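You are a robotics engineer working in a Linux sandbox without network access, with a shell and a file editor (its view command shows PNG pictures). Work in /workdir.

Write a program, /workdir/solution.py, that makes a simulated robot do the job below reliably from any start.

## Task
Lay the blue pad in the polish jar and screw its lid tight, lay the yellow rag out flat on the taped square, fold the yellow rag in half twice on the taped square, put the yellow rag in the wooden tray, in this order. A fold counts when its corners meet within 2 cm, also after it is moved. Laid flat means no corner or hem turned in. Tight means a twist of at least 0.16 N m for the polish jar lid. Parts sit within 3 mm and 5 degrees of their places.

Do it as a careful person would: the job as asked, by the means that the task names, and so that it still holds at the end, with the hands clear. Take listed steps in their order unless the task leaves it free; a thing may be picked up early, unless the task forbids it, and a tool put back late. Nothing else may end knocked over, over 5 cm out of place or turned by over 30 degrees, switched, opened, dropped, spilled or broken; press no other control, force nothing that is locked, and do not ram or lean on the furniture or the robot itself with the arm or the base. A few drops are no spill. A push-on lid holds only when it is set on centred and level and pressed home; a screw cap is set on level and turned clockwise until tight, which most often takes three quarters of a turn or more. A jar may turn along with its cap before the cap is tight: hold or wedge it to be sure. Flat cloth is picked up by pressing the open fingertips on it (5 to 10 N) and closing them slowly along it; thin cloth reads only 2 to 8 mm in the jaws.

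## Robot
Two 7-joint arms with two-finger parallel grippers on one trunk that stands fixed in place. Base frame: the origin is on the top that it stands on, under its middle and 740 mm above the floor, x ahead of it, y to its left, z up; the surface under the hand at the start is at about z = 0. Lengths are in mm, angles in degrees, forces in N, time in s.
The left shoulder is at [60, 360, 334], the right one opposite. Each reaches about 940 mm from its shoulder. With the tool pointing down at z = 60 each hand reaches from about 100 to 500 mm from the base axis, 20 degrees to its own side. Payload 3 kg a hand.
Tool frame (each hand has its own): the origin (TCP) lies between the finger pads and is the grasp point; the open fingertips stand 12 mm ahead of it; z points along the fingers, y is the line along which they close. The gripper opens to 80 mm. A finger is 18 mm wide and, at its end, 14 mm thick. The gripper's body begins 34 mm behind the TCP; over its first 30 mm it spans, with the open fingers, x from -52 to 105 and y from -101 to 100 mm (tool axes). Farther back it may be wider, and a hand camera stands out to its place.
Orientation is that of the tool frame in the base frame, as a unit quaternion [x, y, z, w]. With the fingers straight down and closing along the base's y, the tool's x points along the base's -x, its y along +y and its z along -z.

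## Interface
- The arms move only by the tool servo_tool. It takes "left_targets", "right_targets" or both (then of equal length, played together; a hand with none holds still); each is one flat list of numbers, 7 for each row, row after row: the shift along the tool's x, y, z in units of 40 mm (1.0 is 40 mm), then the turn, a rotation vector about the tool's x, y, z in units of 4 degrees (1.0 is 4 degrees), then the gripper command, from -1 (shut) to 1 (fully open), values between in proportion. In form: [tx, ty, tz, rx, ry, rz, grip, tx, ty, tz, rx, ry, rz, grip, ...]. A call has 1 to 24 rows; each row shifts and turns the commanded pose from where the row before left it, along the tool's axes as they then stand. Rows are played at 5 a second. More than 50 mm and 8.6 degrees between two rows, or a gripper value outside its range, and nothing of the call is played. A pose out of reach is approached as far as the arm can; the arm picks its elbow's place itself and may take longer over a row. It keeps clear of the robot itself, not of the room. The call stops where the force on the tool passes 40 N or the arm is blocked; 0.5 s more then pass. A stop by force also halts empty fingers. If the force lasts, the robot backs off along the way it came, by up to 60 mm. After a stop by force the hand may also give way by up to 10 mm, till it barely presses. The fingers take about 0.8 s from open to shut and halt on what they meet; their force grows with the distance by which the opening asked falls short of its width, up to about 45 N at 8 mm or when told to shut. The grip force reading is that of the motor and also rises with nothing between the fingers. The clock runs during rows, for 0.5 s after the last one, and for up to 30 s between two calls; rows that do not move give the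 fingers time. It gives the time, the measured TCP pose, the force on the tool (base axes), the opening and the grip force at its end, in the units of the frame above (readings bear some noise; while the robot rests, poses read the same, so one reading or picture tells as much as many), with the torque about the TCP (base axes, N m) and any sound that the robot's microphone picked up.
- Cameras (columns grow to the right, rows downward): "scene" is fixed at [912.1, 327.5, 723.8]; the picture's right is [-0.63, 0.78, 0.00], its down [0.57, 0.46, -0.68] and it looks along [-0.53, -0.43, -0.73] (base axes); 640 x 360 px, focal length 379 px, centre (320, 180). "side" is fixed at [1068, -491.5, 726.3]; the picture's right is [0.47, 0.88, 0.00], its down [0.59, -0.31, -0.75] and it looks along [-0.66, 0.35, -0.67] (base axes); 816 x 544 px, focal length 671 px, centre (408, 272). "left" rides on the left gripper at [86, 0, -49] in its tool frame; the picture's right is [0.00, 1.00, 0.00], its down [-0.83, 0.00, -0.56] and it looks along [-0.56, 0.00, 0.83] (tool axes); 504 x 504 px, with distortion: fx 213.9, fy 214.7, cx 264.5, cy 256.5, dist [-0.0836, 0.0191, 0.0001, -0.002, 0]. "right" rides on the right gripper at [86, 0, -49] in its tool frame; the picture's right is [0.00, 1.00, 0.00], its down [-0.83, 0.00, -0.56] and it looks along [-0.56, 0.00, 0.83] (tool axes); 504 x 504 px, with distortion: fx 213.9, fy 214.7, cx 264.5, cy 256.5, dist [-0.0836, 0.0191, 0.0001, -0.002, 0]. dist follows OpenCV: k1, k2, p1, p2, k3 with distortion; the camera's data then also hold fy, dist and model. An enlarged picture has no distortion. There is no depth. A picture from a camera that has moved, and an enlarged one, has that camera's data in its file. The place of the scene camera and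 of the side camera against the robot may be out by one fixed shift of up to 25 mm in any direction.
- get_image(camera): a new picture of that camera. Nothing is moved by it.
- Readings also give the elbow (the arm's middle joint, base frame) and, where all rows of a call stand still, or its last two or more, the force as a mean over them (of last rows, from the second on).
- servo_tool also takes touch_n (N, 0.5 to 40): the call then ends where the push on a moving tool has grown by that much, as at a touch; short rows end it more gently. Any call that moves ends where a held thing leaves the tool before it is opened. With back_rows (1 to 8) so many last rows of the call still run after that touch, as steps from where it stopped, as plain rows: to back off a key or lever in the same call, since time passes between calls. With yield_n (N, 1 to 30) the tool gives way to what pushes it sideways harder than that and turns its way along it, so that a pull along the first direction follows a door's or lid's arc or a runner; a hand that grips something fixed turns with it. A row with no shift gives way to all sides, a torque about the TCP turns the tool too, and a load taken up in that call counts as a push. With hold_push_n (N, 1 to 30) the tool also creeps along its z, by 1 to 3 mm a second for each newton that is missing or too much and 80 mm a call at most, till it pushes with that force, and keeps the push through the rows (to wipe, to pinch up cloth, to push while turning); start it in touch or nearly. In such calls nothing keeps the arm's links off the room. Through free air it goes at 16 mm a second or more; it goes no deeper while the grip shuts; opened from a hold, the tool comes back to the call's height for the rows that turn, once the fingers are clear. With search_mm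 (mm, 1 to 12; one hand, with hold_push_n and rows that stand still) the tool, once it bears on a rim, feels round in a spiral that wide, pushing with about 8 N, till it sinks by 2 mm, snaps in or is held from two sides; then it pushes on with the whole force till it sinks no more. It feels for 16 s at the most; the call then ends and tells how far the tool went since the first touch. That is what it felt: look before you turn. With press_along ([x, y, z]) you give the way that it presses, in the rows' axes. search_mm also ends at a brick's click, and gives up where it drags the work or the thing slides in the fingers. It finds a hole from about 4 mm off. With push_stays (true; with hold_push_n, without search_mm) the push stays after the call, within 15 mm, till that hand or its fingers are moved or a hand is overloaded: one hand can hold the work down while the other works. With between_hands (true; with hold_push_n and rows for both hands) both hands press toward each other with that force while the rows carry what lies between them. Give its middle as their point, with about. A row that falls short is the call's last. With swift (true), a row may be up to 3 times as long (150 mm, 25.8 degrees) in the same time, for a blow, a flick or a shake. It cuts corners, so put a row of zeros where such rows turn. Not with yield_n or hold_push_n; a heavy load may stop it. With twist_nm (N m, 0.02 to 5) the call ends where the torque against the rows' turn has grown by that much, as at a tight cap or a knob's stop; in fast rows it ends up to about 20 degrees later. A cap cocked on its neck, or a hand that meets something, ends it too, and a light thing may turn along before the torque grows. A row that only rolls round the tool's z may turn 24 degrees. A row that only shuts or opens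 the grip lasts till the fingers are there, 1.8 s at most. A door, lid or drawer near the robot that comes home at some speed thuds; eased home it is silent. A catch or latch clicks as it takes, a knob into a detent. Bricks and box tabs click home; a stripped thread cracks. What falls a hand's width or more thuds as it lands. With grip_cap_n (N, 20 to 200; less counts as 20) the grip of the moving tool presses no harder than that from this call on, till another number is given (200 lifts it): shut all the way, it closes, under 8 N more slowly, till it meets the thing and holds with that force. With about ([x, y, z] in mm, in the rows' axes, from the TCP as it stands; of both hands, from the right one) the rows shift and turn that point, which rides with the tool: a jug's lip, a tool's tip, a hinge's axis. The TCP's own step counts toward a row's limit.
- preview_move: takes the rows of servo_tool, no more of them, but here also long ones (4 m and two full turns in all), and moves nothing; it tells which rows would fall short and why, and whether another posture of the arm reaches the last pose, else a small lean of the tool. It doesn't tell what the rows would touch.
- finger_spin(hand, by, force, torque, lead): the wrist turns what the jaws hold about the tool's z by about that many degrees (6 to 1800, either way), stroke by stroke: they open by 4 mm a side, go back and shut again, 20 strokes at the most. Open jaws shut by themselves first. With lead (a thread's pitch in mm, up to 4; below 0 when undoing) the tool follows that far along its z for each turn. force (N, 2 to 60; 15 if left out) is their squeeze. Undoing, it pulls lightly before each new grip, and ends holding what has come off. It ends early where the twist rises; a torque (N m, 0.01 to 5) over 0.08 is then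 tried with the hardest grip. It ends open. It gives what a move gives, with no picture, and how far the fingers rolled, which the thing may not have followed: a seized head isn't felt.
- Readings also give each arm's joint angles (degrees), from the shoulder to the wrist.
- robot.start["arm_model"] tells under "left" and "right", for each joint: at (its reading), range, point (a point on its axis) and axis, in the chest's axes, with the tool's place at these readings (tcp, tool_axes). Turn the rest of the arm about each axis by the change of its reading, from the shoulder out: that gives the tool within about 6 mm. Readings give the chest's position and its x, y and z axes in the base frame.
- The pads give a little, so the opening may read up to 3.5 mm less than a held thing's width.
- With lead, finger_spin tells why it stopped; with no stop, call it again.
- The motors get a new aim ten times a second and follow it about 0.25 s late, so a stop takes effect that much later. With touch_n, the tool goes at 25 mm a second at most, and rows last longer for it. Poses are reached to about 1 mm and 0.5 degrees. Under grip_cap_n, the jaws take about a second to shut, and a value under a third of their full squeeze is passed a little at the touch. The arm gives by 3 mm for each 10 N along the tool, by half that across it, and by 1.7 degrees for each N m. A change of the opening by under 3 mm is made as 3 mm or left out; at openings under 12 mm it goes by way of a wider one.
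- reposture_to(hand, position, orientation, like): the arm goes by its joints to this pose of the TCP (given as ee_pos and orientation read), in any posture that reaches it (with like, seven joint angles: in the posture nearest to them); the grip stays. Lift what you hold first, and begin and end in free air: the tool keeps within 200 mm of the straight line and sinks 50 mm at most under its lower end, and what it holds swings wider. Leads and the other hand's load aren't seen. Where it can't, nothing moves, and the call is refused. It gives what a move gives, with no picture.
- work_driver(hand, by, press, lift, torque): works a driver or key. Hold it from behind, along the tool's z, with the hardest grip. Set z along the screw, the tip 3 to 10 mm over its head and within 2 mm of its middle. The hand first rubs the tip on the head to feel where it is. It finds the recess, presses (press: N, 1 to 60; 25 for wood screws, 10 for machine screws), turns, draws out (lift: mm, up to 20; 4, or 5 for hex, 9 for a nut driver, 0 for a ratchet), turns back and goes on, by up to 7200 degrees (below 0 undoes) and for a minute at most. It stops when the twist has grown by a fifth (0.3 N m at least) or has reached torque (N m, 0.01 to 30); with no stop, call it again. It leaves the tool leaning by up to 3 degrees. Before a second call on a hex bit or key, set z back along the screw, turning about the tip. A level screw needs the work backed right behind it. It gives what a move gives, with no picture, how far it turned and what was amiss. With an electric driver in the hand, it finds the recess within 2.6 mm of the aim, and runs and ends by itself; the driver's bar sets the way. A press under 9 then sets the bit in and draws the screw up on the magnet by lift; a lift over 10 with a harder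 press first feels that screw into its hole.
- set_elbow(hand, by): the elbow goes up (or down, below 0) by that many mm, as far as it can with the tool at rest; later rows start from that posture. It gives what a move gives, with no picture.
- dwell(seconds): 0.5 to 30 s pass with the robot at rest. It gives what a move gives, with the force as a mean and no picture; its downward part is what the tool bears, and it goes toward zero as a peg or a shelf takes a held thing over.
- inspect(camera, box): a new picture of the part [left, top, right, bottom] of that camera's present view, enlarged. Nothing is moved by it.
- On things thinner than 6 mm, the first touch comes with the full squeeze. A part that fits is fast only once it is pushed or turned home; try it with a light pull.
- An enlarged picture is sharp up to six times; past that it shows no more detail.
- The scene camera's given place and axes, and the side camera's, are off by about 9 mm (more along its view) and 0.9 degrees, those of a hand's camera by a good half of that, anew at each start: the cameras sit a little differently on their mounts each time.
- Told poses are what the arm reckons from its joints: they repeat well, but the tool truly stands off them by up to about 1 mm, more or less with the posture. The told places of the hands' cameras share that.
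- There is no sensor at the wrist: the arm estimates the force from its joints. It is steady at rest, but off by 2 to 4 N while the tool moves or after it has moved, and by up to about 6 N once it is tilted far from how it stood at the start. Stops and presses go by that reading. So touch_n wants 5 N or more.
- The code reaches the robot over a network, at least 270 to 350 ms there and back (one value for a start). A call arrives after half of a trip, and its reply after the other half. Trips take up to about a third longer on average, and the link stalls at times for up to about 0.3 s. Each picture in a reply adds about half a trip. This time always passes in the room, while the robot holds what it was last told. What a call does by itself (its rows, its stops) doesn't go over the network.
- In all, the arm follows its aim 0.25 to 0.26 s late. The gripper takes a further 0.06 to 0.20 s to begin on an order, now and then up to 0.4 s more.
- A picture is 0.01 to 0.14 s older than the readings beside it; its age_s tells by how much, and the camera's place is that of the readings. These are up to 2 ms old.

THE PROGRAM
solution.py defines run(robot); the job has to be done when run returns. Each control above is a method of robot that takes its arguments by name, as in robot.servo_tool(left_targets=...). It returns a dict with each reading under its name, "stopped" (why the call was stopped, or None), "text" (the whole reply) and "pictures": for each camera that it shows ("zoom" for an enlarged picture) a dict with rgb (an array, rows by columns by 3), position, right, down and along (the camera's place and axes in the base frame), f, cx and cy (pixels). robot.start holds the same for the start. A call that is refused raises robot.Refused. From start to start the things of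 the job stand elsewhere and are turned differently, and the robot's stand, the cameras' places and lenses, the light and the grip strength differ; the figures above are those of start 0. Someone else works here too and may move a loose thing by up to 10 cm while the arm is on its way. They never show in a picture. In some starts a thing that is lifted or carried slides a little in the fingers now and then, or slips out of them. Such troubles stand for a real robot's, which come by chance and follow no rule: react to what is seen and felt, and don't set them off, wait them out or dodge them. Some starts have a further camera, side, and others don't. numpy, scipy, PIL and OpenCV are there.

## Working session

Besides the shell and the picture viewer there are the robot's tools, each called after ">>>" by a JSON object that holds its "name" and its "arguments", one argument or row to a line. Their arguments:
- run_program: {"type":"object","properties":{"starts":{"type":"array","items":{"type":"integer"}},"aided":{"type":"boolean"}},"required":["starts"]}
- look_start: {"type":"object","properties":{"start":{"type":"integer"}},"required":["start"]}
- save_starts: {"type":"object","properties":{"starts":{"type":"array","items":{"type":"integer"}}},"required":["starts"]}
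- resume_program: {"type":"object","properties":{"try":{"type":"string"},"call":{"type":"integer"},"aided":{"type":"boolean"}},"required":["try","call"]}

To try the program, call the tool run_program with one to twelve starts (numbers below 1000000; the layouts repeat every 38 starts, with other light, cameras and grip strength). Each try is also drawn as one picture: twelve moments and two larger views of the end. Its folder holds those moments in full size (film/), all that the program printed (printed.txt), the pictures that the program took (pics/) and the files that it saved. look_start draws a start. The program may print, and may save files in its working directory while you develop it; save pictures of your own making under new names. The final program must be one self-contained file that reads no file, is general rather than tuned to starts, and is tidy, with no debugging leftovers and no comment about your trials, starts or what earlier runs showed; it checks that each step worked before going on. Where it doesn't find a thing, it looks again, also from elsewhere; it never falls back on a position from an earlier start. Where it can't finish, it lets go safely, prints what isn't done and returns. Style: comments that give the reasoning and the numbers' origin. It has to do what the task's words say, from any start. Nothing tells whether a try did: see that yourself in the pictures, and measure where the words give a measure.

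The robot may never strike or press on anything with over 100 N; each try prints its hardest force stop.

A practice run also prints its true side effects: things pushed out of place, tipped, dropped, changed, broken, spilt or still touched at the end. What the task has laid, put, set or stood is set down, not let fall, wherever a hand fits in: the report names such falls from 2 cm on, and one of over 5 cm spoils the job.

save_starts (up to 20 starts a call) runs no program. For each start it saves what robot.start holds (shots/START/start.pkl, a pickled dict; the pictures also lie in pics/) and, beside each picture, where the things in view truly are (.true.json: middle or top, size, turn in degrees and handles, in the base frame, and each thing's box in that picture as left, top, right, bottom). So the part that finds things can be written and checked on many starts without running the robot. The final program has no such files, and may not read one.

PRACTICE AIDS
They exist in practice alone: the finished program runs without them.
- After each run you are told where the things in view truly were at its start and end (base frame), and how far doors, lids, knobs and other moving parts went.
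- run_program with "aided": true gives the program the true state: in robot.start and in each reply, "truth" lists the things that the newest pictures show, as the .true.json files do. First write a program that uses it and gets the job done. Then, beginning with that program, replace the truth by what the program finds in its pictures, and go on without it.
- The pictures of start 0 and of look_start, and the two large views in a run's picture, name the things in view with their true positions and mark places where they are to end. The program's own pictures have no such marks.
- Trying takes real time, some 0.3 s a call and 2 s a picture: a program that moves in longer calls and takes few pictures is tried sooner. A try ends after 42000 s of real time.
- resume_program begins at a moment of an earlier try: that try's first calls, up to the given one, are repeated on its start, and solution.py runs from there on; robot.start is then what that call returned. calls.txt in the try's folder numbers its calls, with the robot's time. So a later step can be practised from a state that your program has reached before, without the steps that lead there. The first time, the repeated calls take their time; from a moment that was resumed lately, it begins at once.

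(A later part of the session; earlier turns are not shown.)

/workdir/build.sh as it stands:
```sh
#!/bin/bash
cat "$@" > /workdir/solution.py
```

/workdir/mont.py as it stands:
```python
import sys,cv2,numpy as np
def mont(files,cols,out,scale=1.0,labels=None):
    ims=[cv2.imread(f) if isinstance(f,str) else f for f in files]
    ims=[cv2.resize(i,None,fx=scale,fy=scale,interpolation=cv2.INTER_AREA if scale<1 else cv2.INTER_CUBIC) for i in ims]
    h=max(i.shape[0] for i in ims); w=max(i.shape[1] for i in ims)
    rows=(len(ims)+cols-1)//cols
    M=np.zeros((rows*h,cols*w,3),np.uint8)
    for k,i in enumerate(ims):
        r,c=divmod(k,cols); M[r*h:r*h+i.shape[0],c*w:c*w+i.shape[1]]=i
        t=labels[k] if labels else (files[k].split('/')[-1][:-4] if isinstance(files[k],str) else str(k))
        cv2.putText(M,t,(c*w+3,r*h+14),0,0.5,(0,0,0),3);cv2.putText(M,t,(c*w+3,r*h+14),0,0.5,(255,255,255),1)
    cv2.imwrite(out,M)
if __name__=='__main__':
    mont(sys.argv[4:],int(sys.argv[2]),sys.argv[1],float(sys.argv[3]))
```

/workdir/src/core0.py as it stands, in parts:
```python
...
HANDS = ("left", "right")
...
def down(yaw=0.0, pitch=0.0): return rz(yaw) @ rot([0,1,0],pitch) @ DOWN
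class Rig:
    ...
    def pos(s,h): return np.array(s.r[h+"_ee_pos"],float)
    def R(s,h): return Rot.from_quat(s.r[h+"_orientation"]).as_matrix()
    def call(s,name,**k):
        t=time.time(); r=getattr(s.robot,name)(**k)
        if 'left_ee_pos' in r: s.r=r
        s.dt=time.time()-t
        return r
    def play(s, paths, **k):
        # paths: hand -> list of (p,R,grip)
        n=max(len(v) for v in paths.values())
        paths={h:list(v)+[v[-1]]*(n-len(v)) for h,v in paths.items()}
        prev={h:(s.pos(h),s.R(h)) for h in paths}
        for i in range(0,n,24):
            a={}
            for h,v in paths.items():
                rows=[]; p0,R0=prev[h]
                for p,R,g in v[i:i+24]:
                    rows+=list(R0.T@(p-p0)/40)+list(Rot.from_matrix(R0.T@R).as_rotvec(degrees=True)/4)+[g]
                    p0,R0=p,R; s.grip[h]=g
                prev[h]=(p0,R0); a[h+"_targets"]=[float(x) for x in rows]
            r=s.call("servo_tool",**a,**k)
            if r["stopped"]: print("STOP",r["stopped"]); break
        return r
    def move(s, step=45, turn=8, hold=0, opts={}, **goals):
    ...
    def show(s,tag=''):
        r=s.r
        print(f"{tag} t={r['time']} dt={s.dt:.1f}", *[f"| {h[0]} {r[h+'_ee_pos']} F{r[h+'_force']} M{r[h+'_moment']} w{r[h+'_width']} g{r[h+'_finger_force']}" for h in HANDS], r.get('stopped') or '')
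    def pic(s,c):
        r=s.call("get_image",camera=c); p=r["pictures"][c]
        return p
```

>>> {"name": "run_program", "arguments": {
  "starts": [0,1,2,3,4,5],
  "aided": true
}}

```text
start 0: the program ran to its end; ended at 16 s after 7 calls; force stops 1, the hardest at 40 N; side effects: buffing rag is still touched; picture: runs/004_start0/film.png
truly, at the start (base frame, mm): polish jar middle [467.0, 188.0, 38.0], turned 161.0 degrees; blue polish pad middle [542.0, 163.0, 20.0], turned 161.0 degrees; polish jar lid middle [649.0, 168.0, 16.0], turned 90.0 degrees; yellow rag middle [472.0, -135.0, 19.0], its own corners [[579.0, -167.0, 1.0], [546.0, -86.0, 1.0], [496.0, -42.0, 24.0], [334.0, -226.0, 2.0]], 29% lying open; taped square top [480.0, -140.0, 0.0], turned 90.0 degrees; wooden tray top [545.0, -499.0, 6.0], turned 83.0 degrees; polish board middle [542.0, 163.0, 6.0], turned 161.0 degrees; wooden tray middle [545.0, -499.0, 20.0], turned 83.0 degrees
truly, at the end (base frame, mm): polish jar middle [467.0, 188.0, 38.0], turned 161.0 degrees; blue polish pad middle [542.0, 163.0, 20.0], turned 161.0 degrees; polish jar lid middle [649.0, 168.0, 16.0], turned 90.0 degrees; yellow rag middle [469.0, -137.0, 26.0], its own corners [[579.0, -166.0, 1.0], [546.0, -86.0, 1.0], [490.0, -36.0, 25.0], [341.0, -218.0, 86.0]], 25% lying open; taped square top [480.0, -140.0, 0.0], turned 90.0 degrees; wooden tray top [545.0, -499.0, 6.0], turned 83.0 degrees; polish board middle [542.0, 163.0, 6.0], turned 161.0 degrees; wooden tray middle [545.0, -499.0, 20.0], turned 83.0 degrees
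over t=2.6 dt=7.9 | l [536.7, 170.9, 306.9] F[-0.2, -0.1, 0.4] M[0.1, -0.03, 0.02] w80.0 g0.2 | r [365.7, -194.0, 30.3] F[0.6, 0.3, 0.9] M[0.0, 0.07, -0.14] w80.0 g0.0 
STOP stopped in row 5 (right hand): the force on the tool changed by as much as was asked; the commanded pose now lies on the row's line, as far along as the tool got
touch t=4.6 dt=10.1 | l [536.7, 170.8, 306.9] F[0.2, 0.9, -0.9] M[-0.07, 0.2, 0.09] w80.0 g0.1 | r [366.5, -194.0, 14.7] F[-1.2, -0.4, 0.6] M[-0.05, -0.12, 0.0] w80.0 g0.1 stopped in row 5 (right hand): the force on the tool changed by as much as was asked; the commanded pose now lies on the row's line, as far along as the tool got
STOP stopped in row 4 (right hand): the force on the tool passed its limit at 40 N (the readings are from after the stop); the commanded pose is now the measured one
pinch t=7.1 dt=21.7 | l [536.6, 170.7, 307.0] F[-0.8, 0.7, -1.0] M[0.03, 0.0, 0.17] w80.0 g0.1 | r [367.5, -193.2, 14.0] F[0.3, -0.7, 4.2] M[0.04, 0.07, -0.05] w72.0 g0.1 stopped in row 4 (right hand): the force on the tool passed its limit at 40 N (the readings are from after the stop); the commanded pose is now the measured one
[-0.73, -1.52, 7.64]
shut t=13.5 dt=55.2 | l [536.7, 170.7, 307.0] F[-0.7, 0.7, -0.8] M[0.03, 0.0, 0.17] w80.0 g0.0 | r [367.1, -193.2, 14.7] F[-0.1, -0.1, 1.5] M[0.05, -0.01, -0.08] w3.2 g11.6 
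lift t=15.0 dt=13.6 | l [536.7, 170.7, 306.9] F[-0.9, 0.6, -0.9] M[0.07, -0.03, 0.17] w80.0 g0.0 | r [367.3, -193.8, 74.4] F[0.7, -0.7, -0.3] M[0.08, 0.16, -0.1] w3.2 g12.0 
[{'name': 'yellow rag', 'centre': [469.0, -137.0, 26.0], 'corners': [[549.0, -76.0, 20.0], [354.0, -106.0, 4.0], [341.0, -218.0, 86.0], [575.0, -194.0, 18.0]], 'top_z': 90.0, 'own_corners': [[579.0, -166.0, 1.0], [546.0, -86.0, 1.0], [490.0, -36.0, 25.0], [341.0, -218.0, 86.0]], 'lies_open': 0.25}]

start 1: the program ran to its end; ended at 11 s after 7 calls; force stops 1, the hardest at 40 N; side effects: buffing rag is still touched; picture: runs/004_start1/film.png
truly, at the start (base frame, mm): polish jar middle [427.0, 193.0, 38.0], turned 164.0 degrees; blue polish pad middle [635.0, 179.0, 15.0], turned 50.0 degrees; polish jar lid middle [605.0, 108.0, 15.0], turned 114.0 degrees; yellow rag middle [472.0, -135.0, 19.0], its own corners [[579.0, -167.0, 1.0], [546.0, -86.0, 1.0], [496.0, -42.0, 24.0], [334.0, -226.0, 2.0]], 29% lying open; taped square top [480.0, -140.0, 0.0], turned 90.0 degrees; wooden tray top [479.0, -508.0, 6.0], turned 102.0 degrees; polish board middle [504.0, 171.0, 6.0], turned 164.0 degrees; wooden tray middle [479.0, -508.0, 20.0], turned 102.0 degrees
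truly, at the end (base frame, mm): polish jar middle [427.0, 193.0, 38.0], turned 164.0 degrees; blue polish pad middle [635.0, 179.0, 15.0], turned 50.0 degrees; polish jar lid middle [605.0, 108.0, 15.0], turned 114.0 degrees; yellow rag middle [468.0, -137.0, 23.0], its own corners [[579.0, -167.0, 1.0], [546.0, -86.0, 1.0], [493.0, -37.0, 25.0], [348.0, -226.0, 48.0]], 29% lying open; taped square top [480.0, -140.0, 0.0], turned 90.0 degrees; wooden tray top [479.0, -508.0, 6.0], turned 102.0 degrees; wooden tray middle [479.0, -508.0, 20.0], turned 102.0 degrees; polish board middle [504.0, 171.0, 6.0], turned 164.0 degrees
over t=2.3 dt=8.4 | l [499.9, 135.8, 355.5] F[0.0, 0.0, 0.0] M[-0.01, 0.0, 0.0] w80.0 g0.0 | r [351.2, -208.8, 30.0] F[-0.1, 1.2, -0.9] M[0.21, -0.03, -0.06] w70.0 g0.0 
STOP stopped in row 4 (right hand): the force on the tool changed by as much as was asked; the commanded pose now lies on the row's line, as far along as the tool got
touch t=4.0 dt=12.5 | l [499.9, 135.8, 355.5] F[0.3, 0.4, 0.2] M[-0.01, 0.02, -0.01] w80.0 g0.0 | r [352.2, -208.6, 20.1] F[-0.7, 0.8, 1.2] M[0.17, -0.09, 0.13] w70.0 g0.1 stopped in row 4 (right hand): the force on the tool changed by as much as was asked; the commanded pose now lies on the row's line, as far along as the tool got
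STOP stopped in row 10 (right hand): the force on the tool passed its limit at 40 N (the readings are from after the stop); the commanded pose is now the measured one
pinch t=7.1 dt=25.0 | l [499.9, 135.8, 355.5] F[-0.7, 1.3, 0.3] M[-0.09, -0.07, 0.0] w80.0 g0.0 | r [352.7, -207.8, 13.9] F[-1.0, 0.9, 2.5] M[0.03, -0.13, -0.01] w37.2 g0.1 stopped in row 10 (right hand): the force on the tool passed its limit at 40 N (the readings are from after the stop); the commanded pose is now the measured one
[-1.1, 1.27, 4.0]
shut t=9.0 dt=15.7 | l [499.9, 135.8, 355.5] F[-0.8, 1.2, 0.4] M[-0.08, -0.08, -0.02] w80.0 g0.1 | r [352.7, -207.8, 14.1] F[-1.9, 1.0, 0.6] M[0.06, -0.22, -0.01] w2.4 g20.4 
lift t=10.4 dt=18.9 | l [499.9, 135.7, 355.5] F[-0.9, 1.0, 0.4] M[-0.06, -0.08, 0.01] w80.0 g0.0 | r [352.4, -208.1, 73.9] F[-1.1, 1.5, -0.7] M[0.03, -0.06, 0.01] w2.4 g20.4 
[{'name': 'yellow rag', 'centre': [468.0, -137.0, 23.0], 'corners': [[549.0, -75.0, 20.0], [342.0, -104.0, 19.0], [347.0, -226.0, 49.0], [574.0, -195.0, 18.0]], 'top_z': 74.0, 'own_corners': [[579.0, -167.0, 1.0], [546.0, -86.0, 1.0], [493.0, -37.0, 25.0], [347.0, -226.0, 49.0]], 'lies_open': 0.29}]

start 2: the program ran to its end; ended at 11 s after 7 calls; force stops 1, the hardest at 40 N; side effects: buffing rag is still touched; picture: runs/004_start2/film.png
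truly, at the start (base frame, mm): polish jar middle [461.0, 175.0, 38.0], turned 174.0 degrees; blue polish pad middle [541.0, 166.0, 20.0], turned 174.0 degrees; polish jar lid middle [622.0, 178.0, 19.0], turned -51.0 degrees; yellow rag middle [472.0, -135.0, 19.0], its own corners [[579.0, -167.0, 1.0], [546.0, -86.0, 1.0], [496.0, -42.0, 24.0], [334.0, -226.0, 2.0]], 29% lying open; taped square top [480.0, -140.0, 0.0], turned 90.0 degrees; wooden tray top [473.0, -491.0, 6.0], turned 90.0 degrees; polish board middle [541.0, 166.0, 6.0], turned 174.0 degrees; wooden tray middle [473.0, -491.0, 20.0], turned 90.0 degrees
truly, at the end (base frame, mm): polish jar middle [461.0, 175.0, 38.0], turned 174.0 degrees; blue polish pad middle [541.0, 166.0, 20.0], turned 174.0 degrees; polish jar lid middle [622.0, 178.0, 19.0], turned -51.0 degrees; yellow rag middle [469.0, -135.0, 22.0], its own corners [[579.0, -166.0, 1.0], [546.0, -86.0, 1.0], [487.0, -32.0, 25.0], [333.0, -186.0, 29.0]], 27% lying open; taped square top [480.0, -140.0, 0.0], turned 90.0 degrees; wooden tray top [473.0, -491.0, 6.0], turned 90.0 degrees; polish board middle [541.0, 166.0, 6.0], turned 174.0 degrees; wooden tray middle [473.0, -491.0, 20.0], turned 90.0 degrees
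over t=2.3 dt=6.3 | l [553.1, 108.3, 291.7] F[1.8, 0.6, -0.3] M[-0.17, 0.28, 0.1] w80.0 g0.1 | r [348.6, -181.0, 29.7] F[-0.3, 1.8, -2.0] M[-0.03, 0.06, -0.03] w60.1 g0.0 
STOP stopped in row 5 (right hand): the force on the tool changed by as much as was asked; the commanded pose now lies on the row's line, as far along as the tool got
touch t=4.2 dt=15.1 | l [553.2, 108.6, 291.7] F[-0.8, -0.4, -1.2] M[-0.09, -0.15, 0.08] w80.0 g0.1 | r [349.7, -181.2, 14.5] F[-1.8, -0.5, -0.4] M[0.14, -0.25, -0.04] w60.1 g0.0 stopped in row 5 (right hand): the force on the tool changed by as much as was asked; the commanded pose now lies on the row's line, as far along as the tool got
STOP stopped in row 3 (right hand): the force on the tool passed its limit at 40 N (the readings are from after the stop); the commanded pose is now the measured one
pinch t=6.1 dt=14.4 | l [553.2, 108.5, 291.7] F[-0.3, 1.2, -0.8] M[-0.2, -0.12, 0.08] w80.0 g0.1 | r [350.0, -181.0, 14.7] F[-2.1, 1.2, 0.3] M[-0.13, -0.15, -0.02] w55.0 g0.2 stopped in row 3 (right hand): the force on the tool passed its limit at 40 N (the readings are from after the stop); the commanded pose is now the measured one
[-3.6, 1.1, 8.56]
shut t=8.8 dt=21.8 | l [553.2, 108.5, 291.7] F[-0.5, 1.2, -0.5] M[-0.21, -0.14, 0.09] w80.0 g0.1 | r [349.7, -181.3, 14.8] F[-2.1, 0.8, -0.9] M[-0.03, -0.14, 0.08] w2.3 g30.1 
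lift t=10.2 dt=15.5 | l [553.2, 108.4, 291.7] F[0.5, 0.1, -0.6] M[-0.14, 0.02, 0.08] w80.0 g0.0 | r [350.0, -181.5, 74.4] F[-0.7, 0.7, -3.0] M[0.0, 0.02, -0.21] w2.3 g30.3 
[{'name': 'yellow rag', 'centre': [469.0, -135.0, 22.0], 'corners': [[549.0, -74.0, 19.0], [350.0, -100.0, 10.0], [333.0, -187.0, 30.0], [575.0, -196.0, 18.0]], 'top_z': 77.0, 'own_corners': [[579.0, -166.0, 1.0], [546.0, -86.0, 1.0], [487.0, -32.0, 25.0], [333.0, -187.0, 30.0]], 'lies_open': 0.27}]

start 3: the program ran to its end; ended at 18 s after 7 calls; force stops 1, the hardest at 40 N; side effects: buffing rag is still touched; picture: runs/004_start3/film.png
truly, at the start (base frame, mm): polish jar middle [451.0, 167.0, 38.0], turned 174.0 degrees; blue polish pad middle [530.0, 159.0, 20.0], turned 174.0 degrees; polish jar lid middle [632.0, 188.0, 16.0], turned -35.0 degrees; yellow rag middle [472.0, -135.0, 19.0], its own corners [[579.0, -167.0, 1.0], [546.0, -86.0, 1.0], [496.0, -42.0, 24.0], [334.0, -226.0, 2.0]], 29% lying open; taped square top [480.0, -140.0, 0.0], turned 90.0 degrees; wooden tray top [524.0, -503.0, 6.0], turned 92.0 degrees; polish board middle [530.0, 159.0, 6.0], turned 174.0 degrees; wooden tray middle [524.0, -503.0, 20.0], turned 92.0 degrees
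truly, at the end (base frame, mm): polish jar middle [451.0, 167.0, 38.0], turned 174.0 degrees; blue polish pad middle [530.0, 159.0, 20.0], turned 174.0 degrees; polish jar lid middle [632.0, 188.0, 16.0], turned -35.0 degrees; yellow rag middle [468.0, -136.0, 24.0], its own corners [[579.0, -166.0, 1.0], [546.0, -86.0, 1.0], [495.0, -39.0, 25.0], [343.0, -232.0, 47.0]], 27% lying open; taped square top [480.0, -140.0, 0.0], turned 90.0 degrees; wooden tray top [524.0, -503.0, 6.0], turned 92.0 degrees; polish board middle [530.0, 159.0, 6.0], turned 174.0 degrees; wooden tray middle [524.0, -503.0, 20.0], turned 92.0 degrees
over t=2.4 dt=5.3 | l [577.5, 147.6, 328.0] F[0.4, -0.4, -1.8] M[0.06, 0.03, 0.04] w80.1 g0.2 | r [354.7, -205.4, 29.7] F[-1.5, 0.6, -1.2] M[-0.16, -0.27, -0.02] w60.0 g0.0 
STOP stopped in row 5 (right hand): the force on the tool changed by as much as was asked; the commanded pose now lies on the row's line, as far along as the tool got
touch t=4.3 dt=8.5 | l [577.6, 147.7, 328.0] F[-0.5, -0.5, -2.5] M[0.02, -0.06, 0.04] w80.1 g0.0 | r [355.5, -204.0, 14.8] F[-0.9, -0.4, 0.0] M[0.06, -0.05, -0.07] w60.0 g0.1 stopped in row 5 (right hand): the force on the tool changed by as much as was asked; the commanded pose now lies on the row's line, as far along as the tool got
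STOP stopped in row 14 (right hand): the force on the tool passed its limit at 40 N (the readings are from after the stop); the commanded pose is now the measured one
pinch t=9.9 dt=50.7 | l [577.6, 147.7, 328.0] F[1.9, -2.0, -0.3] M[0.18, 0.05, -0.03] w80.1 g0.0 | r [355.9, -204.3, 14.7] F[-2.6, -0.8, 3.9] M[0.1, -0.34, -0.02] w12.0 g0.1 stopped in row 14 (right hand): the force on the tool passed its limit at 40 N (the readings are from after the stop); the commanded pose is now the measured one
[-1.87, 0.12, 5.36]
shut t=16.3 dt=45.1 | l [577.6, 147.7, 328.0] F[1.7, -1.9, -0.3] M[0.17, 0.03, -0.01] w80.1 g0.0 | r [355.9, -204.4, 15.0] F[-1.5, 0.0, -0.1] M[0.07, -0.26, -0.01] w2.4 g8.5 
lift t=17.7 dt=12.1 | l [577.6, 147.6, 328.0] F[0.5, -1.1, -0.4] M[0.15, -0.07, -0.01] w80.1 g0.0 | r [355.2, -204.7, 74.2] F[-2.1, 0.7, -1.8] M[-0.08, -0.27, -0.13] w2.4 g8.9 
[{'name': 'yellow rag', 'centre': [468.0, -136.0, 24.0], 'corners': [[549.0, -75.0, 20.0], [354.0, -92.0, 9.0], [343.0, -233.0, 47.0], [574.0, -195.0, 19.0]], 'top_z': 79.0, 'own_corners': [[579.0, -166.0, 1.0], [546.0, -86.0, 1.0], [495.0, -39.0, 25.0], [343.0, -233.0, 47.0]], 'lies_open': 0.27}]

start 4: the program ran to its end; ended at 14 s after 7 calls; force stops 1, the hardest at 40 N; side effects: buffing rag is still touched; picture: runs/004_start4/film.png
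truly, at the start (base frame, mm): polish jar middle [424.0, 187.0, 38.0], turned 173.0 degrees; blue polish pad middle [504.0, 177.0, 20.0], turned 173.0 degrees; polish jar lid middle [605.0, 199.0, 17.0], turned -16.0 degrees; yellow rag middle [472.0, -135.0, 19.0], its own corners [[579.0, -167.0, 1.0], [546.0, -86.0, 1.0], [496.0, -42.0, 24.0], [334.0, -226.0, 2.0]], 29% lying open; taped square top [480.0, -140.0, 0.0], turned 90.0 degrees; wooden tray top [534.0, -507.0, 6.0], turned 85.0 degrees; polish board middle [504.0, 177.0, 6.0], turned 173.0 degrees; wooden tray middle [534.0, -507.0, 20.0], turned 85.0 degrees
truly, at the end (base frame, mm): polish jar middle [424.0, 187.0, 38.0], turned 173.0 degrees; blue polish pad middle [504.0, 177.0, 20.0], turned 173.0 degrees; polish jar lid middle [605.0, 199.0, 17.0], turned -16.0 degrees; yellow rag middle [468.0, -136.0, 24.0], its own corners [[579.0, -166.0, 1.0], [546.0, -86.0, 1.0], [495.0, -39.0, 25.0], [345.0, -233.0, 46.0]], 26% lying open; taped square top [480.0, -140.0, 0.0], turned 90.0 degrees; wooden tray top [534.0, -507.0, 6.0], turned 85.0 degrees; polish board middle [504.0, 177.0, 6.0], turned 173.0 degrees; wooden tray middle [534.0, -507.0, 20.0], turned 85.0 degrees
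over t=2.4 dt=7.0 | l [585.1, 227.2, 301.2] F[-0.1, -0.1, 0.2] M[0.02, -0.02, 0.0] w79.9 g0.1 | r [355.4, -205.5, 29.5] F[0.7, -1.3, -1.3] M[0.21, 0.04, 0.1] w59.8 g0.2 
STOP stopped in row 5 (right hand): the force on the tool changed by as much as was asked; the commanded pose now lies on the row's line, as far along as the tool got
touch t=4.3 dt=10.2 | l [585.1, 227.5, 301.0] F[0.9, -0.6, -0.4] M[0.1, 0.01, 0.03] w79.9 g0.0 | r [355.7, -204.4, 14.5] F[0.4, 1.1, -0.3] M[-0.06, -0.04, -0.01] w59.8 g0.0 stopped in row 5 (right hand): the force on the tool changed by as much as was asked; the commanded pose now lies on the row's line, as far along as the tool got
STOP stopped in row 3 (right hand): the force on the tool passed its limit at 40 N (the readings are from after the stop); the commanded pose is now the measured one
pinch t=5.6 dt=11.6 | l [585.1, 227.4, 301.1] F[0.3, -0.1, 0.4] M[0.03, -0.03, -0.01] w79.9 g0.0 | r [356.6, -204.0, 14.0] F[3.1, 0.3, 3.0] M[0.08, 0.19, 0.08] w41.8 g0.1 stopped in row 3 (right hand): the force on the tool passed its limit at 40 N (the readings are from after the stop); the commanded pose is now the measured one
[-0.98, 0.49, 7.95]
shut t=12.0 dt=55.5 | l [585.1, 227.3, 301.1] F[0.2, -0.1, 0.5] M[0.02, -0.05, -0.01] w79.9 g0.0 | r [356.5, -204.0, 14.1] F[2.1, 0.7, 2.8] M[0.01, 0.14, -0.01] w2.7 g7.4 
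lift t=13.4 dt=13.0 | l [585.1, 227.2, 301.1] F[-0.2, -0.2, 0.0] M[-0.01, -0.08, 0.02] w79.9 g0.0 | r [356.2, -203.9, 73.3] F[-0.4, -0.5, -0.7] M[0.11, -0.15, -0.03] w2.4 g7.5 
[{'name': 'yellow rag', 'centre': [468.0, -136.0, 24.0], 'corners': [[549.0, -75.0, 20.0], [354.0, -92.0, 9.0], [345.0, -233.0, 46.0], [574.0, -194.0, 19.0]], 'top_z': 79.0, 'own_corners': [[579.0, -166.0, 1.0], [546.0, -86.0, 1.0], [495.0, -39.0, 25.0], [345.0, -233.0, 46.0]], 'lies_open': 0.26}]

start 5: the program ran to its end; ended at 18 s after 7 calls; force stops 1, the hardest at 40 N; side effects: buffing rag is still touched; picture: runs/004_start5/film.png
truly, at the start (base frame, mm): polish jar middle [460.0, 180.0, 38.0], turned 164.0 degrees; blue polish pad middle [537.0, 157.0, 20.0], turned 164.0 degrees; polish jar lid middle [650.0, 158.0, 15.0], turned -65.0 degrees; yellow rag middle [472.0, -135.0, 19.0], its own corners [[579.0, -167.0, 1.0], [546.0, -86.0, 1.0], [496.0, -42.0, 24.0], [334.0, -226.0, 2.0]], 29% lying open; taped square top [480.0, -140.0, 0.0], turned 90.0 degrees; wooden tray top [474.0, -490.0, 6.0], turned 93.0 degrees; polish board middle [537.0, 157.0, 6.0], turned 164.0 degrees; wooden tray middle [474.0, -490.0, 20.0], turned 93.0 degrees
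truly, at the end (base frame, mm): polish jar middle [460.0, 180.0, 38.0], turned 164.0 degrees; blue polish pad middle [537.0, 157.0, 20.0], turned 164.0 degrees; polish jar lid middle [650.0, 158.0, 15.0], turned -65.0 degrees; yellow rag middle [468.0, -137.0, 22.0], its own corners [[579.0, -166.0, 1.0], [546.0, -86.0, 1.0], [482.0, -28.0, 24.0], [337.0, -211.0, 62.0]], 29% lying open; taped square top [480.0, -140.0, 0.0], turned 90.0 degrees; wooden tray top [474.0, -490.0, 6.0], turned 93.0 degrees; polish board middle [537.0, 157.0, 6.0], turned 164.0 degrees; wooden tray middle [474.0, -490.0, 20.0], turned 93.0 degrees
over t=2.9 dt=7.3 | l [653.9, 198.8, 270.1] F[-0.3, 0.5, 0.1] M[-0.07, -0.08, 0.01] w80.1 g0.1 | r [348.5, -211.0, 30.0] F[0.1, -1.0, -0.2] M[0.12, -0.1, 0.1] w59.9 g0.1 
STOP stopped in row 5 (right hand): the force on the tool changed by as much as was asked; the commanded pose now lies on the row's line, as far along as the tool got
touch t=4.8 dt=9.6 | l [653.9, 199.0, 270.1] F[0.4, 0.6, 0.7] M[-0.1, -0.03, -0.02] w80.1 g0.1 | r [349.0, -210.6, 14.1] F[0.6, 0.6, 1.8] M[-0.08, -0.11, 0.06] w59.9 g0.1 stopped in row 5 (right hand): the force on the tool changed by as much as was asked; the commanded pose now lies on the row's line, as far along as the tool got
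STOP stopped in row 9 (right hand): the force on the tool passed its limit at 40 N (the readings are from after the stop); the commanded pose is now the measured one
pinch t=9.2 dt=37.0 | l [653.9, 199.0, 270.1] F[-2.0, 1.9, 1.9] M[-0.16, -0.2, 0.0] w80.1 g0.1 | r [349.0, -210.8, 14.2] F[-1.2, -1.8, 0.7] M[0.26, -0.2, 0.13] w30.8 g0.2 stopped in row 9 (right hand): the force on the tool passed its limit at 40 N (the readings are from after the stop); the commanded pose is now the measured one
[-0.94, 0.01, 7.02]
shut t=15.6 dt=48.4 | l [653.9, 199.0, 270.1] F[-2.0, 1.8, 2.0] M[-0.15, -0.22, 0.01] w80.1 g0.1 | r [348.8, -210.8, 15.1] F[-0.4, -1.9, 1.2] M[0.18, -0.2, 0.0] w3.9 g5.7 
lift t=17.1 dt=10.3 | l [653.9, 198.9, 270.1] F[0.4, 0.4, 3.4] M[0.0, 0.05, -0.01] w80.1 g0.1 | r [348.9, -211.3, 74.1] F[-1.6, -0.6, 0.4] M[0.01, -0.29, -0.1] w3.1 g3.7 
[{'name': 'yellow rag', 'centre': [468.0, -137.0, 22.0], 'corners': [[549.0, -74.0, 19.0], [335.0, -116.0, 4.0], [331.0, -210.0, 64.0], [575.0, -195.0, 18.0]], 'top_z': 79.0, 'own_corners': [[579.0, -166.0, 1.0], [546.0, -86.0, 1.0], [481.0, -27.0, 23.0], [337.0, -211.0, 62.0]], 'lies_open': 0.29}]
```

```bash
cd /workdir; ls runs; for d in $(ls -d runs/* | tail -6); do echo $d; grep -v STOP $d/printed.txt | sed 's/| l [^|]*//' | cut -c1-250; done; python3 mont.py pics/m1.png 6 0.6 $(for k in 1 2; do for d in $(ls -d runs/* | tail -6); do ls $d/pics/*right.png | grep -v 000_ | sed -n ${k}p; done; done)
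```

```text
003_start0
004_start0
004_start1
004_start2
004_start3
004_start4
004_start5
runs/004_start0
over t=2.6 dt=7.9 | r [365.7, -194.0, 30.3] F[0.6, 0.3, 0.9] M[0.0, 0.07, -0.14] w80.0 g0.0 
touch t=4.6 dt=10.1 | r [366.5, -194.0, 14.7] F[-1.2, -0.4, 0.6] M[-0.05, -0.12, 0.0] w80.0 g0.1 stopped in row 5 (right hand): the force on the tool changed by as much as was asked; the commanded pose now lies on the row's line, as far along as the 
pinch t=7.1 dt=21.7 | r [367.5, -193.2, 14.0] F[0.3, -0.7, 4.2] M[0.04, 0.07, -0.05] w72.0 g0.1 stopped in row 4 (right hand): the force on the tool passed its limit at 40 N (the readings are from after the stop); the commanded pose is now the measur
[-0.73, -1.52, 7.64]
shut t=13.5 dt=55.2 | r [367.1, -193.2, 14.7] F[-0.1, -0.1, 1.5] M[0.05, -0.01, -0.08] w3.2 g11.6 
lift t=15.0 dt=13.6 | r [367.3, -193.8, 74.4] F[0.7, -0.7, -0.3] M[0.08, 0.16, -0.1] w3.2 g12.0 
[{'name': 'yellow rag', 'centre': [469.0, -137.0, 26.0], 'corners': [[549.0, -76.0, 20.0], [354.0, -106.0, 4.0], [341.0, -218.0, 86.0], [575.0, -194.0, 18.0]], 'top_z': 90.0, 'own_corners': [[579.0, -166.0, 1.0], [546.0, -86.0, 1.0], [490.0, -36.0, 2
runs/004_start1
over t=2.3 dt=8.4 | r [351.2, -208.8, 30.0] F[-0.1, 1.2, -0.9] M[0.21, -0.03, -0.06] w70.0 g0.0 
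touch t=4.0 dt=12.5 | r [352.2, -208.6, 20.1] F[-0.7, 0.8, 1.2] M[0.17, -0.09, 0.13] w70.0 g0.1 stopped in row 4 (right hand): the force on the tool changed by as much as was asked; the commanded pose now lies on the row's line, as far along as the t
pinch t=7.1 dt=25.0 | r [352.7, -207.8, 13.9] F[-1.0, 0.9, 2.5] M[0.03, -0.13, -0.01] w37.2 g0.1 stopped in row 10 (right hand): the force on the tool passed its limit at 40 N (the readings are from after the stop); the commanded pose is now the meas
[-1.1, 1.27, 4.0]
shut t=9.0 dt=15.7 | r [352.7, -207.8, 14.1] F[-1.9, 1.0, 0.6] M[0.06, -0.22, -0.01] w2.4 g20.4 
lift t=10.4 dt=18.9 | r [352.4, -208.1, 73.9] F[-1.1, 1.5, -0.7] M[0.03, -0.06, 0.01] w2.4 g20.4 
[{'name': 'yellow rag', 'centre': [468.0, -137.0, 23.0], 'corners': [[549.0, -75.0, 20.0], [342.0, -104.0, 19.0], [347.0, -226.0, 49.0], [574.0, -195.0, 18.0]], 'top_z': 74.0, 'own_corners': [[579.0, -167.0, 1.0], [546.0, -86.0, 1.0], [493.0, -37.0, 
runs/004_start2
over t=2.3 dt=6.3 | r [348.6, -181.0, 29.7] F[-0.3, 1.8, -2.0] M[-0.03, 0.06, -0.03] w60.1 g0.0 
touch t=4.2 dt=15.1 | r [349.7, -181.2, 14.5] F[-1.8, -0.5, -0.4] M[0.14, -0.25, -0.04] w60.1 g0.0 stopped in row 5 (right hand): the force on the tool changed by as much as was asked; the commanded pose now lies on the row's line, as far along as th
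pinch t=6.1 dt=14.4 | r [350.0, -181.0, 14.7] F[-2.1, 1.2, 0.3] M[-0.13, -0.15, -0.02] w55.0 g0.2 stopped in row 3 (right hand): the force on the tool passed its limit at 40 N (the readings are from after the stop); the commanded pose is now the meas
[-3.6, 1.1, 8.56]
shut t=8.8 dt=21.8 | r [349.7, -181.3, 14.8] F[-2.1, 0.8, -0.9] M[-0.03, -0.14, 0.08] w2.3 g30.1 
lift t=10.2 dt=15.5 | r [350.0, -181.5, 74.4] F[-0.7, 0.7, -3.0] M[0.0, 0.02, -0.21] w2.3 g30.3 
[{'name': 'yellow rag', 'centre': [469.0, -135.0, 22.0], 'corners': [[549.0, -74.0, 19.0], [350.0, -100.0, 10.0], [333.0, -187.0, 30.0], [575.0, -196.0, 18.0]], 'top_z': 77.0, 'own_corners': [[579.0, -166.0, 1.0], [546.0, -86.0, 1.0], [487.0, -32.0, 
runs/004_start3
over t=2.4 dt=5.3 | r [354.7, -205.4, 29.7] F[-1.5, 0.6, -1.2] M[-0.16, -0.27, -0.02] w60.0 g0.0 
touch t=4.3 dt=8.5 | r [355.5, -204.0, 14.8] F[-0.9, -0.4, 0.0] M[0.06, -0.05, -0.07] w60.0 g0.1 stopped in row 5 (right hand): the force on the tool changed by as much as was asked; the commanded pose now lies on the row's line, as far along as the 
pinch t=9.9 dt=50.7 | r [355.9, -204.3, 14.7] F[-2.6, -0.8, 3.9] M[0.1, -0.34, -0.02] w12.0 g0.1 stopped in row 14 (right hand): the force on the tool passed its limit at 40 N (the readings are from after the stop); the commanded pose is now the meas
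[-1.87, 0.12, 5.36]
shut t=16.3 dt=45.1 | r [355.9, -204.4, 15.0] F[-1.5, 0.0, -0.1] M[0.07, -0.26, -0.01] w2.4 g8.5 
lift t=17.7 dt=12.1 | r [355.2, -204.7, 74.2] F[-2.1, 0.7, -1.8] M[-0.08, -0.27, -0.13] w2.4 g8.9 
[{'name': 'yellow rag', 'centre': [468.0, -136.0, 24.0], 'corners': [[549.0, -75.0, 20.0], [354.0, -92.0, 9.0], [343.0, -233.0, 47.0], [574.0, -195.0, 19.0]], 'top_z': 79.0, 'own_corners': [[579.0, -166.0, 1.0], [546.0, -86.0, 1.0], [495.0, -39.0, 25
runs/004_start4
over t=2.4 dt=7.0 | r [355.4, -205.5, 29.5] F[0.7, -1.3, -1.3] M[0.21, 0.04, 0.1] w59.8 g0.2 
touch t=4.3 dt=10.2 | r [355.7, -204.4, 14.5] F[0.4, 1.1, -0.3] M[-0.06, -0.04, -0.01] w59.8 g0.0 stopped in row 5 (right hand): the force on the tool changed by as much as was asked; the commanded pose now lies on the row's line, as far along as the
pinch t=5.6 dt=11.6 | r [356.6, -204.0, 14.0] F[3.1, 0.3, 3.0] M[0.08, 0.19, 0.08] w41.8 g0.1 stopped in row 3 (right hand): the force on the tool passed its limit at 40 N (the readings are from after the stop); the commanded pose is now the measured
[-0.98, 0.49, 7.95]
shut t=12.0 dt=55.5 | r [356.5, -204.0, 14.1] F[2.1, 0.7, 2.8] M[0.01, 0.14, -0.01] w2.7 g7.4 
lift t=13.4 dt=13.0 | r [356.2, -203.9, 73.3] F[-0.4, -0.5, -0.7] M[0.11, -0.15, -0.03] w2.4 g7.5 
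[{'name': 'yellow rag', 'centre': [468.0, -136.0, 24.0], 'corners': [[549.0, -75.0, 20.0], [354.0, -92.0, 9.0], [345.0, -233.0, 46.0], [574.0, -194.0, 19.0]], 'top_z': 79.0, 'own_corners': [[579.0, -166.0, 1.0], [546.0, -86.0, 1.0], [495.0, -39.0, 25
runs/004_start5
over t=2.9 dt=7.3 | r [348.5, -211.0, 30.0] F[0.1, -1.0, -0.2] M[0.12, -0.1, 0.1] w59.9 g0.1 
touch t=4.8 dt=9.6 | r [349.0, -210.6, 14.1] F[0.6, 0.6, 1.8] M[-0.08, -0.11, 0.06] w59.9 g0.1 stopped in row 5 (right hand): the force on the tool changed by as much as was asked; the commanded pose now lies on the row's line, as far along as the to
pinch t=9.2 dt=37.0 | r [349.0, -210.8, 14.2] F[-1.2, -1.8, 0.7] M[0.26, -0.2, 0.13] w30.8 g0.2 stopped in row 9 (right hand): the force on the tool passed its limit at 40 N (the readings are from after the stop); the commanded pose is now the measur
[-0.94, 0.01, 7.02]
shut t=15.6 dt=48.4 | r [348.8, -210.8, 15.1] F[-0.4, -1.9, 1.2] M[0.18, -0.2, 0.0] w3.9 g5.7 
lift t=17.1 dt=10.3 | r [348.9, -211.3, 74.1] F[-1.6, -0.6, 0.4] M[0.01, -0.29, -0.1] w3.1 g3.7 
[{'name': 'yellow rag', 'centre': [468.0, -137.0, 22.0], 'corners': [[549.0, -74.0, 19.0], [335.0, -116.0, 4.0], [331.0, -210.0, 64.0], [575.0, -195.0, 18.0]], 'top_z': 79.0, 'own_corners': [[579.0, -166.0, 1.0], [546.0, -86.0, 1.0], [481.0, -27.0, 2
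```

View /workdir/pics/m1.png

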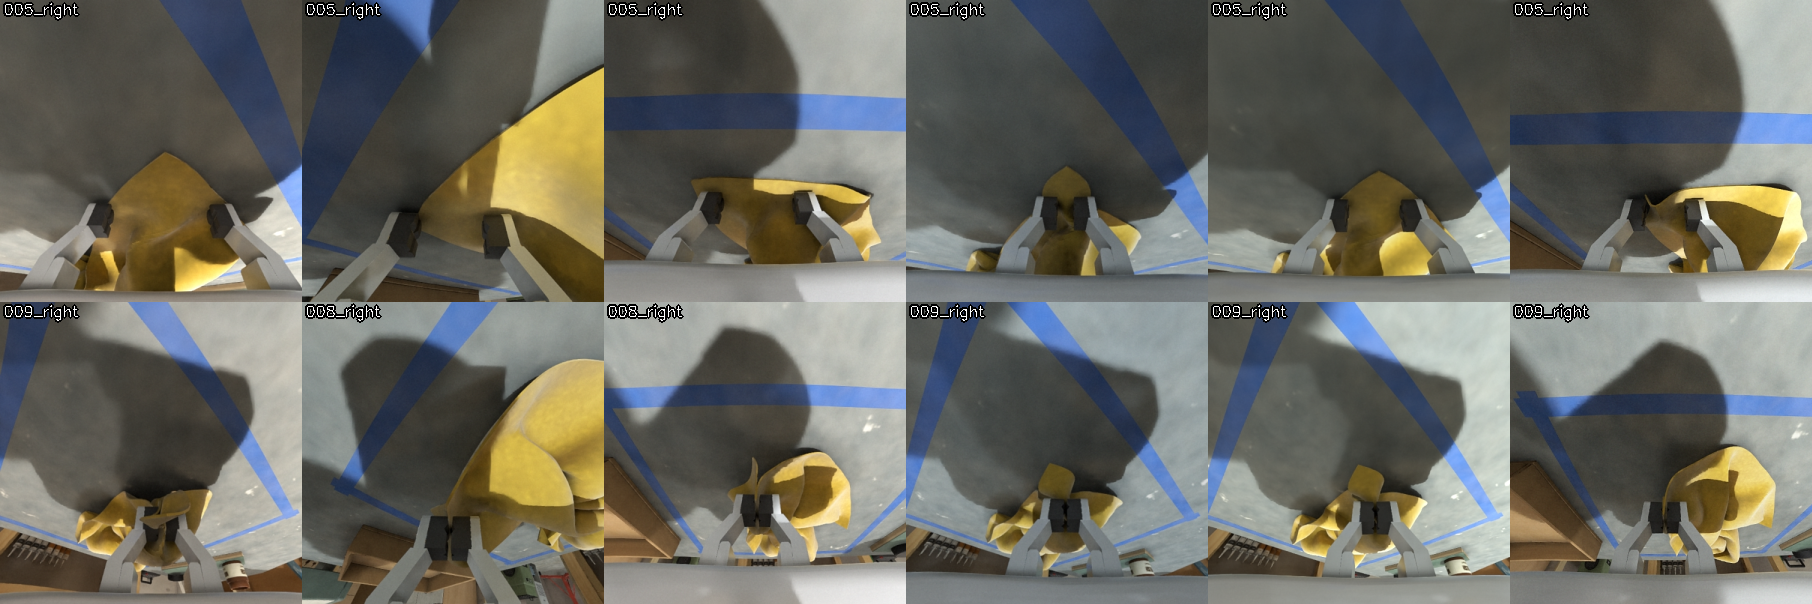

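```bash
cd /workdir && cat > vis.py <<'E'
import json,cv2,numpy as np
np.set_printoptions(precision=2, suppress=True, linewidth=200)
def load(f):
    f=f.replace('.png','')
    p=json.load(open(f+'.json')); p={k:(np.array(v) if isinstance(v,list) else v) for k,v in p.items()}
    p['rgb']=cv2.imread(f+'.png')[:,:,::-1].copy(); return p
def project(p,P):
    P=np.asarray(P,float); d=P-p['position']
    x,y,z=d@p['right'],d@p['down'],d@p['along']; z=np.maximum(z,1e-3); x=x/z;y=y/z
    if 'dist' in p:
        k1,k2,p1,p2,k3=p['dist']; r2=np.minimum(x*x+y*y,6); k=1+k1*r2+k2*r2*r2+k3*r2**3
        x,y=x*k+2*p1*x*y+p2*(r2+2*x*x),y*k+p1*(r2+2*y*y)+2*p2*x*y
    return np.stack([p['f']*x+p['cx'],p.get('fy',p['f'])*y+p['cy']],-1)
def ortho(p,c,half,res=1.0,z=0):
    a=np.arange(-half,half,res); X,Y=np.meshgrid(c[0]+a,c[1]+a,indexing='ij')
    uv=project(p,np.stack([X,Y,np.full_like(X,z)],-1)).astype(np.float32)
    return cv2.remap(p['rgb'],uv[...,0],uv[...,1],cv2.INTER_CUBIC)
E
python3 -c "
from vis import *
p=load('runs/003_start0/pics/003_zoom')
o=ortho(p,(480,-140),160,0.4,15)[:,:,::-1].copy()
for c in [[579.0, -167.0, 1.0], [546.0, -86.0, 1.0], [496.0, -42.0, 24.0], [334.0, -226.0, 2.0]]:
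    cv2.circle(o,(int((c[1]+300)/.4),int((c[0]-320)/.4)),5,(0,0,255),1)
cv2.imwrite('pics/a.png',o)
"
```

```text
(no output)
```

View /workdir/pics/a.png

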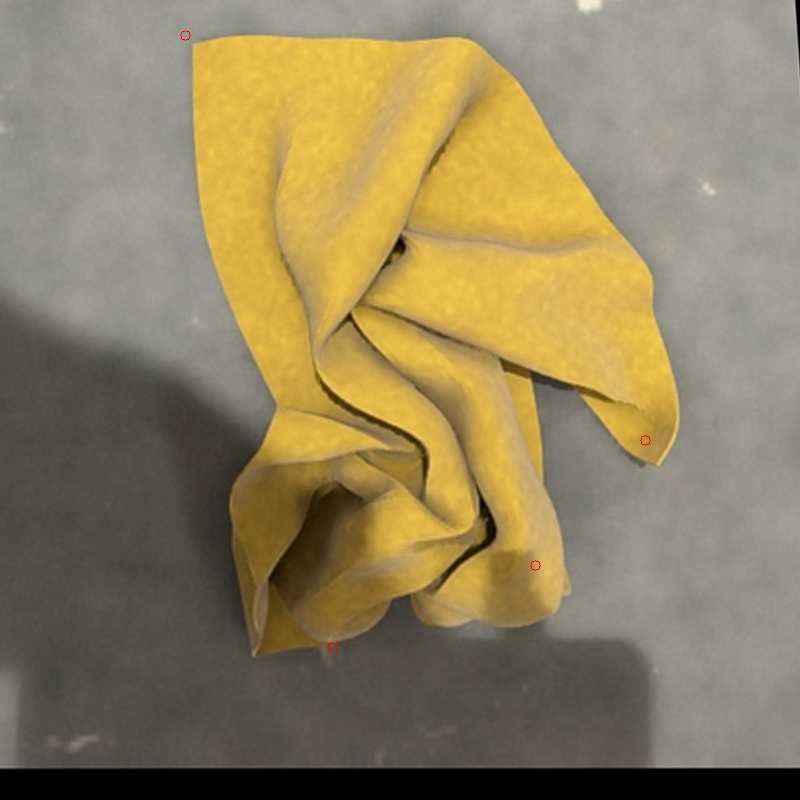

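```bash
cd /workdir && cat > src/dev.py <<'E'
import builtins
def start_no(): return int(os.getcwd().split('start')[-1].split('_')[0])
_log=open('log.txt','a')
def print(*a):
    builtins.print(*a,file=_log,flush=True)
def rag(r):
    t=[t for t in r.get('truth',[]) if t['name']=='yellow rag']
    return t[0] if t else None
def ragp(r):
    t=rag(r)
    return f"RAG {[[int(x) for x in c] for c in t['own_corners']]} open {t['lies_open']} top {t['top_z']}" if t else 'RAG none'
E
python3 - <<'E'
s=open('/workdir/src/core0.py').read()
s=s.replace("""if r["stopped"]: print("STOP",r["stopped"]); break""","""if r["stopped"]: break""")
s=s.replace("""*[f"| {h[0]} {r[h+'_ee_pos']} F{r[h+'_force']} M{r[h+'_moment']} w{r[h+'_width']} g{r[h+'_finger_force']}" for h in HANDS], r.get('stopped') or '')""","""*[f"| {h[0]} {r[h+'_ee_pos']} F{r[h+'_force']} w{r[h+'_width']} g{r[h+'_finger_force']}" for h in HANDS], (r.get('stopped') or '')[11:75])""")
open('/workdir/src/core0.py','w').write(s)
E
cat > src/e3.py <<'E'
def pinch(g,goals,w,z,st):
    g.move(**{h:([*xy,60],down(yaw),w) for h,(xy,yaw) in goals.items()}); g.show('over')
    g.move(step=15,**{h:([*xy,20],down(yaw),w) for h,(xy,yaw) in goals.items()})
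    paths={}
    for h,(xy,yaw) in goals.items():
        P=lambda z,w:(np.array([*xy,z]),down(yaw),w/40-1)
        paths[h]=[P(17,w),P(15,w),P(z,w),P(z,w)]+[P(z,x) for x in np.arange(w-st,11,-st)]+[P(z,0)]*3
    g.play(paths); g.show('pinch')
    for k in range(3):
        if not g.r['stopped']: break
        g.play({h:[(g.pos(h),g.R(h),-1)]*3 for h in goals}); g.show('again')
def run(robot):
    g=Rig(robot); s=start_no()
    V={0:(60,14,8),1:(60,13,8),2:(60,12,8),3:(60,14,60),4:(60,13,60),5:(60,12,60),6:(50,13,8),7:(40,13,8),8:(50,13,60),10:(60,15,8),13:(60,11,8),14:(40,12,60)}
    w,z,st=V[s]
    c=np.array([334,-226.]); d=np.array([1,1])/2**.5
    g.move(left=([480,100,250],down(20)))
    pinch(g,{'right':(c+25*d,45)},w,z,st)
    g.move(right=([340,-260,70],),step=20); g.show('lift'); g.pic('right'); print(ragp(g.r))
    c2=np.array(rag(g.call('get_image',camera='scene'))['own_corners'][2]); print(c2)
    pinch(g,{'left':(c2[:2]-[12,6],20)},w,z,st)
    g.move(left=(g.pos('left')+[0,0,60],),step=20); g.show('lift'); g.pic('left')
    g.move(right=([480,-260,360],down(45)),left=([480,-20,360],down(135)),step=30); g.show('up')
    g.move(right=([620,-275,340],down(45)),left=([620,-5,340],down(135)),step=30,hold=4); g.show('up')
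    g.pic('side'); print(ragp(g.call('get_image',camera='scene')))
    for x,zz,stp in ((560,250,25),(350,40,25),(348,16,10)):
        g.move(right=([x,-275,zz],down(45)),left=([x,-5,zz],down(135)),step=stp); g.show('lay')
    g.pic('side')
    g.move(right=(None,None,40),left=(None,None,40),hold=2); g.show('open')
    g.move(right=(g.pos('right')+[0,0,60],),left=(g.pos('left')+[0,0,60],))
    g.move(right=([450,-140,330],down(0,30),80),left=([450,230,330],down(0,0),80))
    r=g.call('get_image',camera='right'); print(ragp(r))
E
./build.sh src/core0.py src/dev.py src/e3.py
```

```text
(no output)
```

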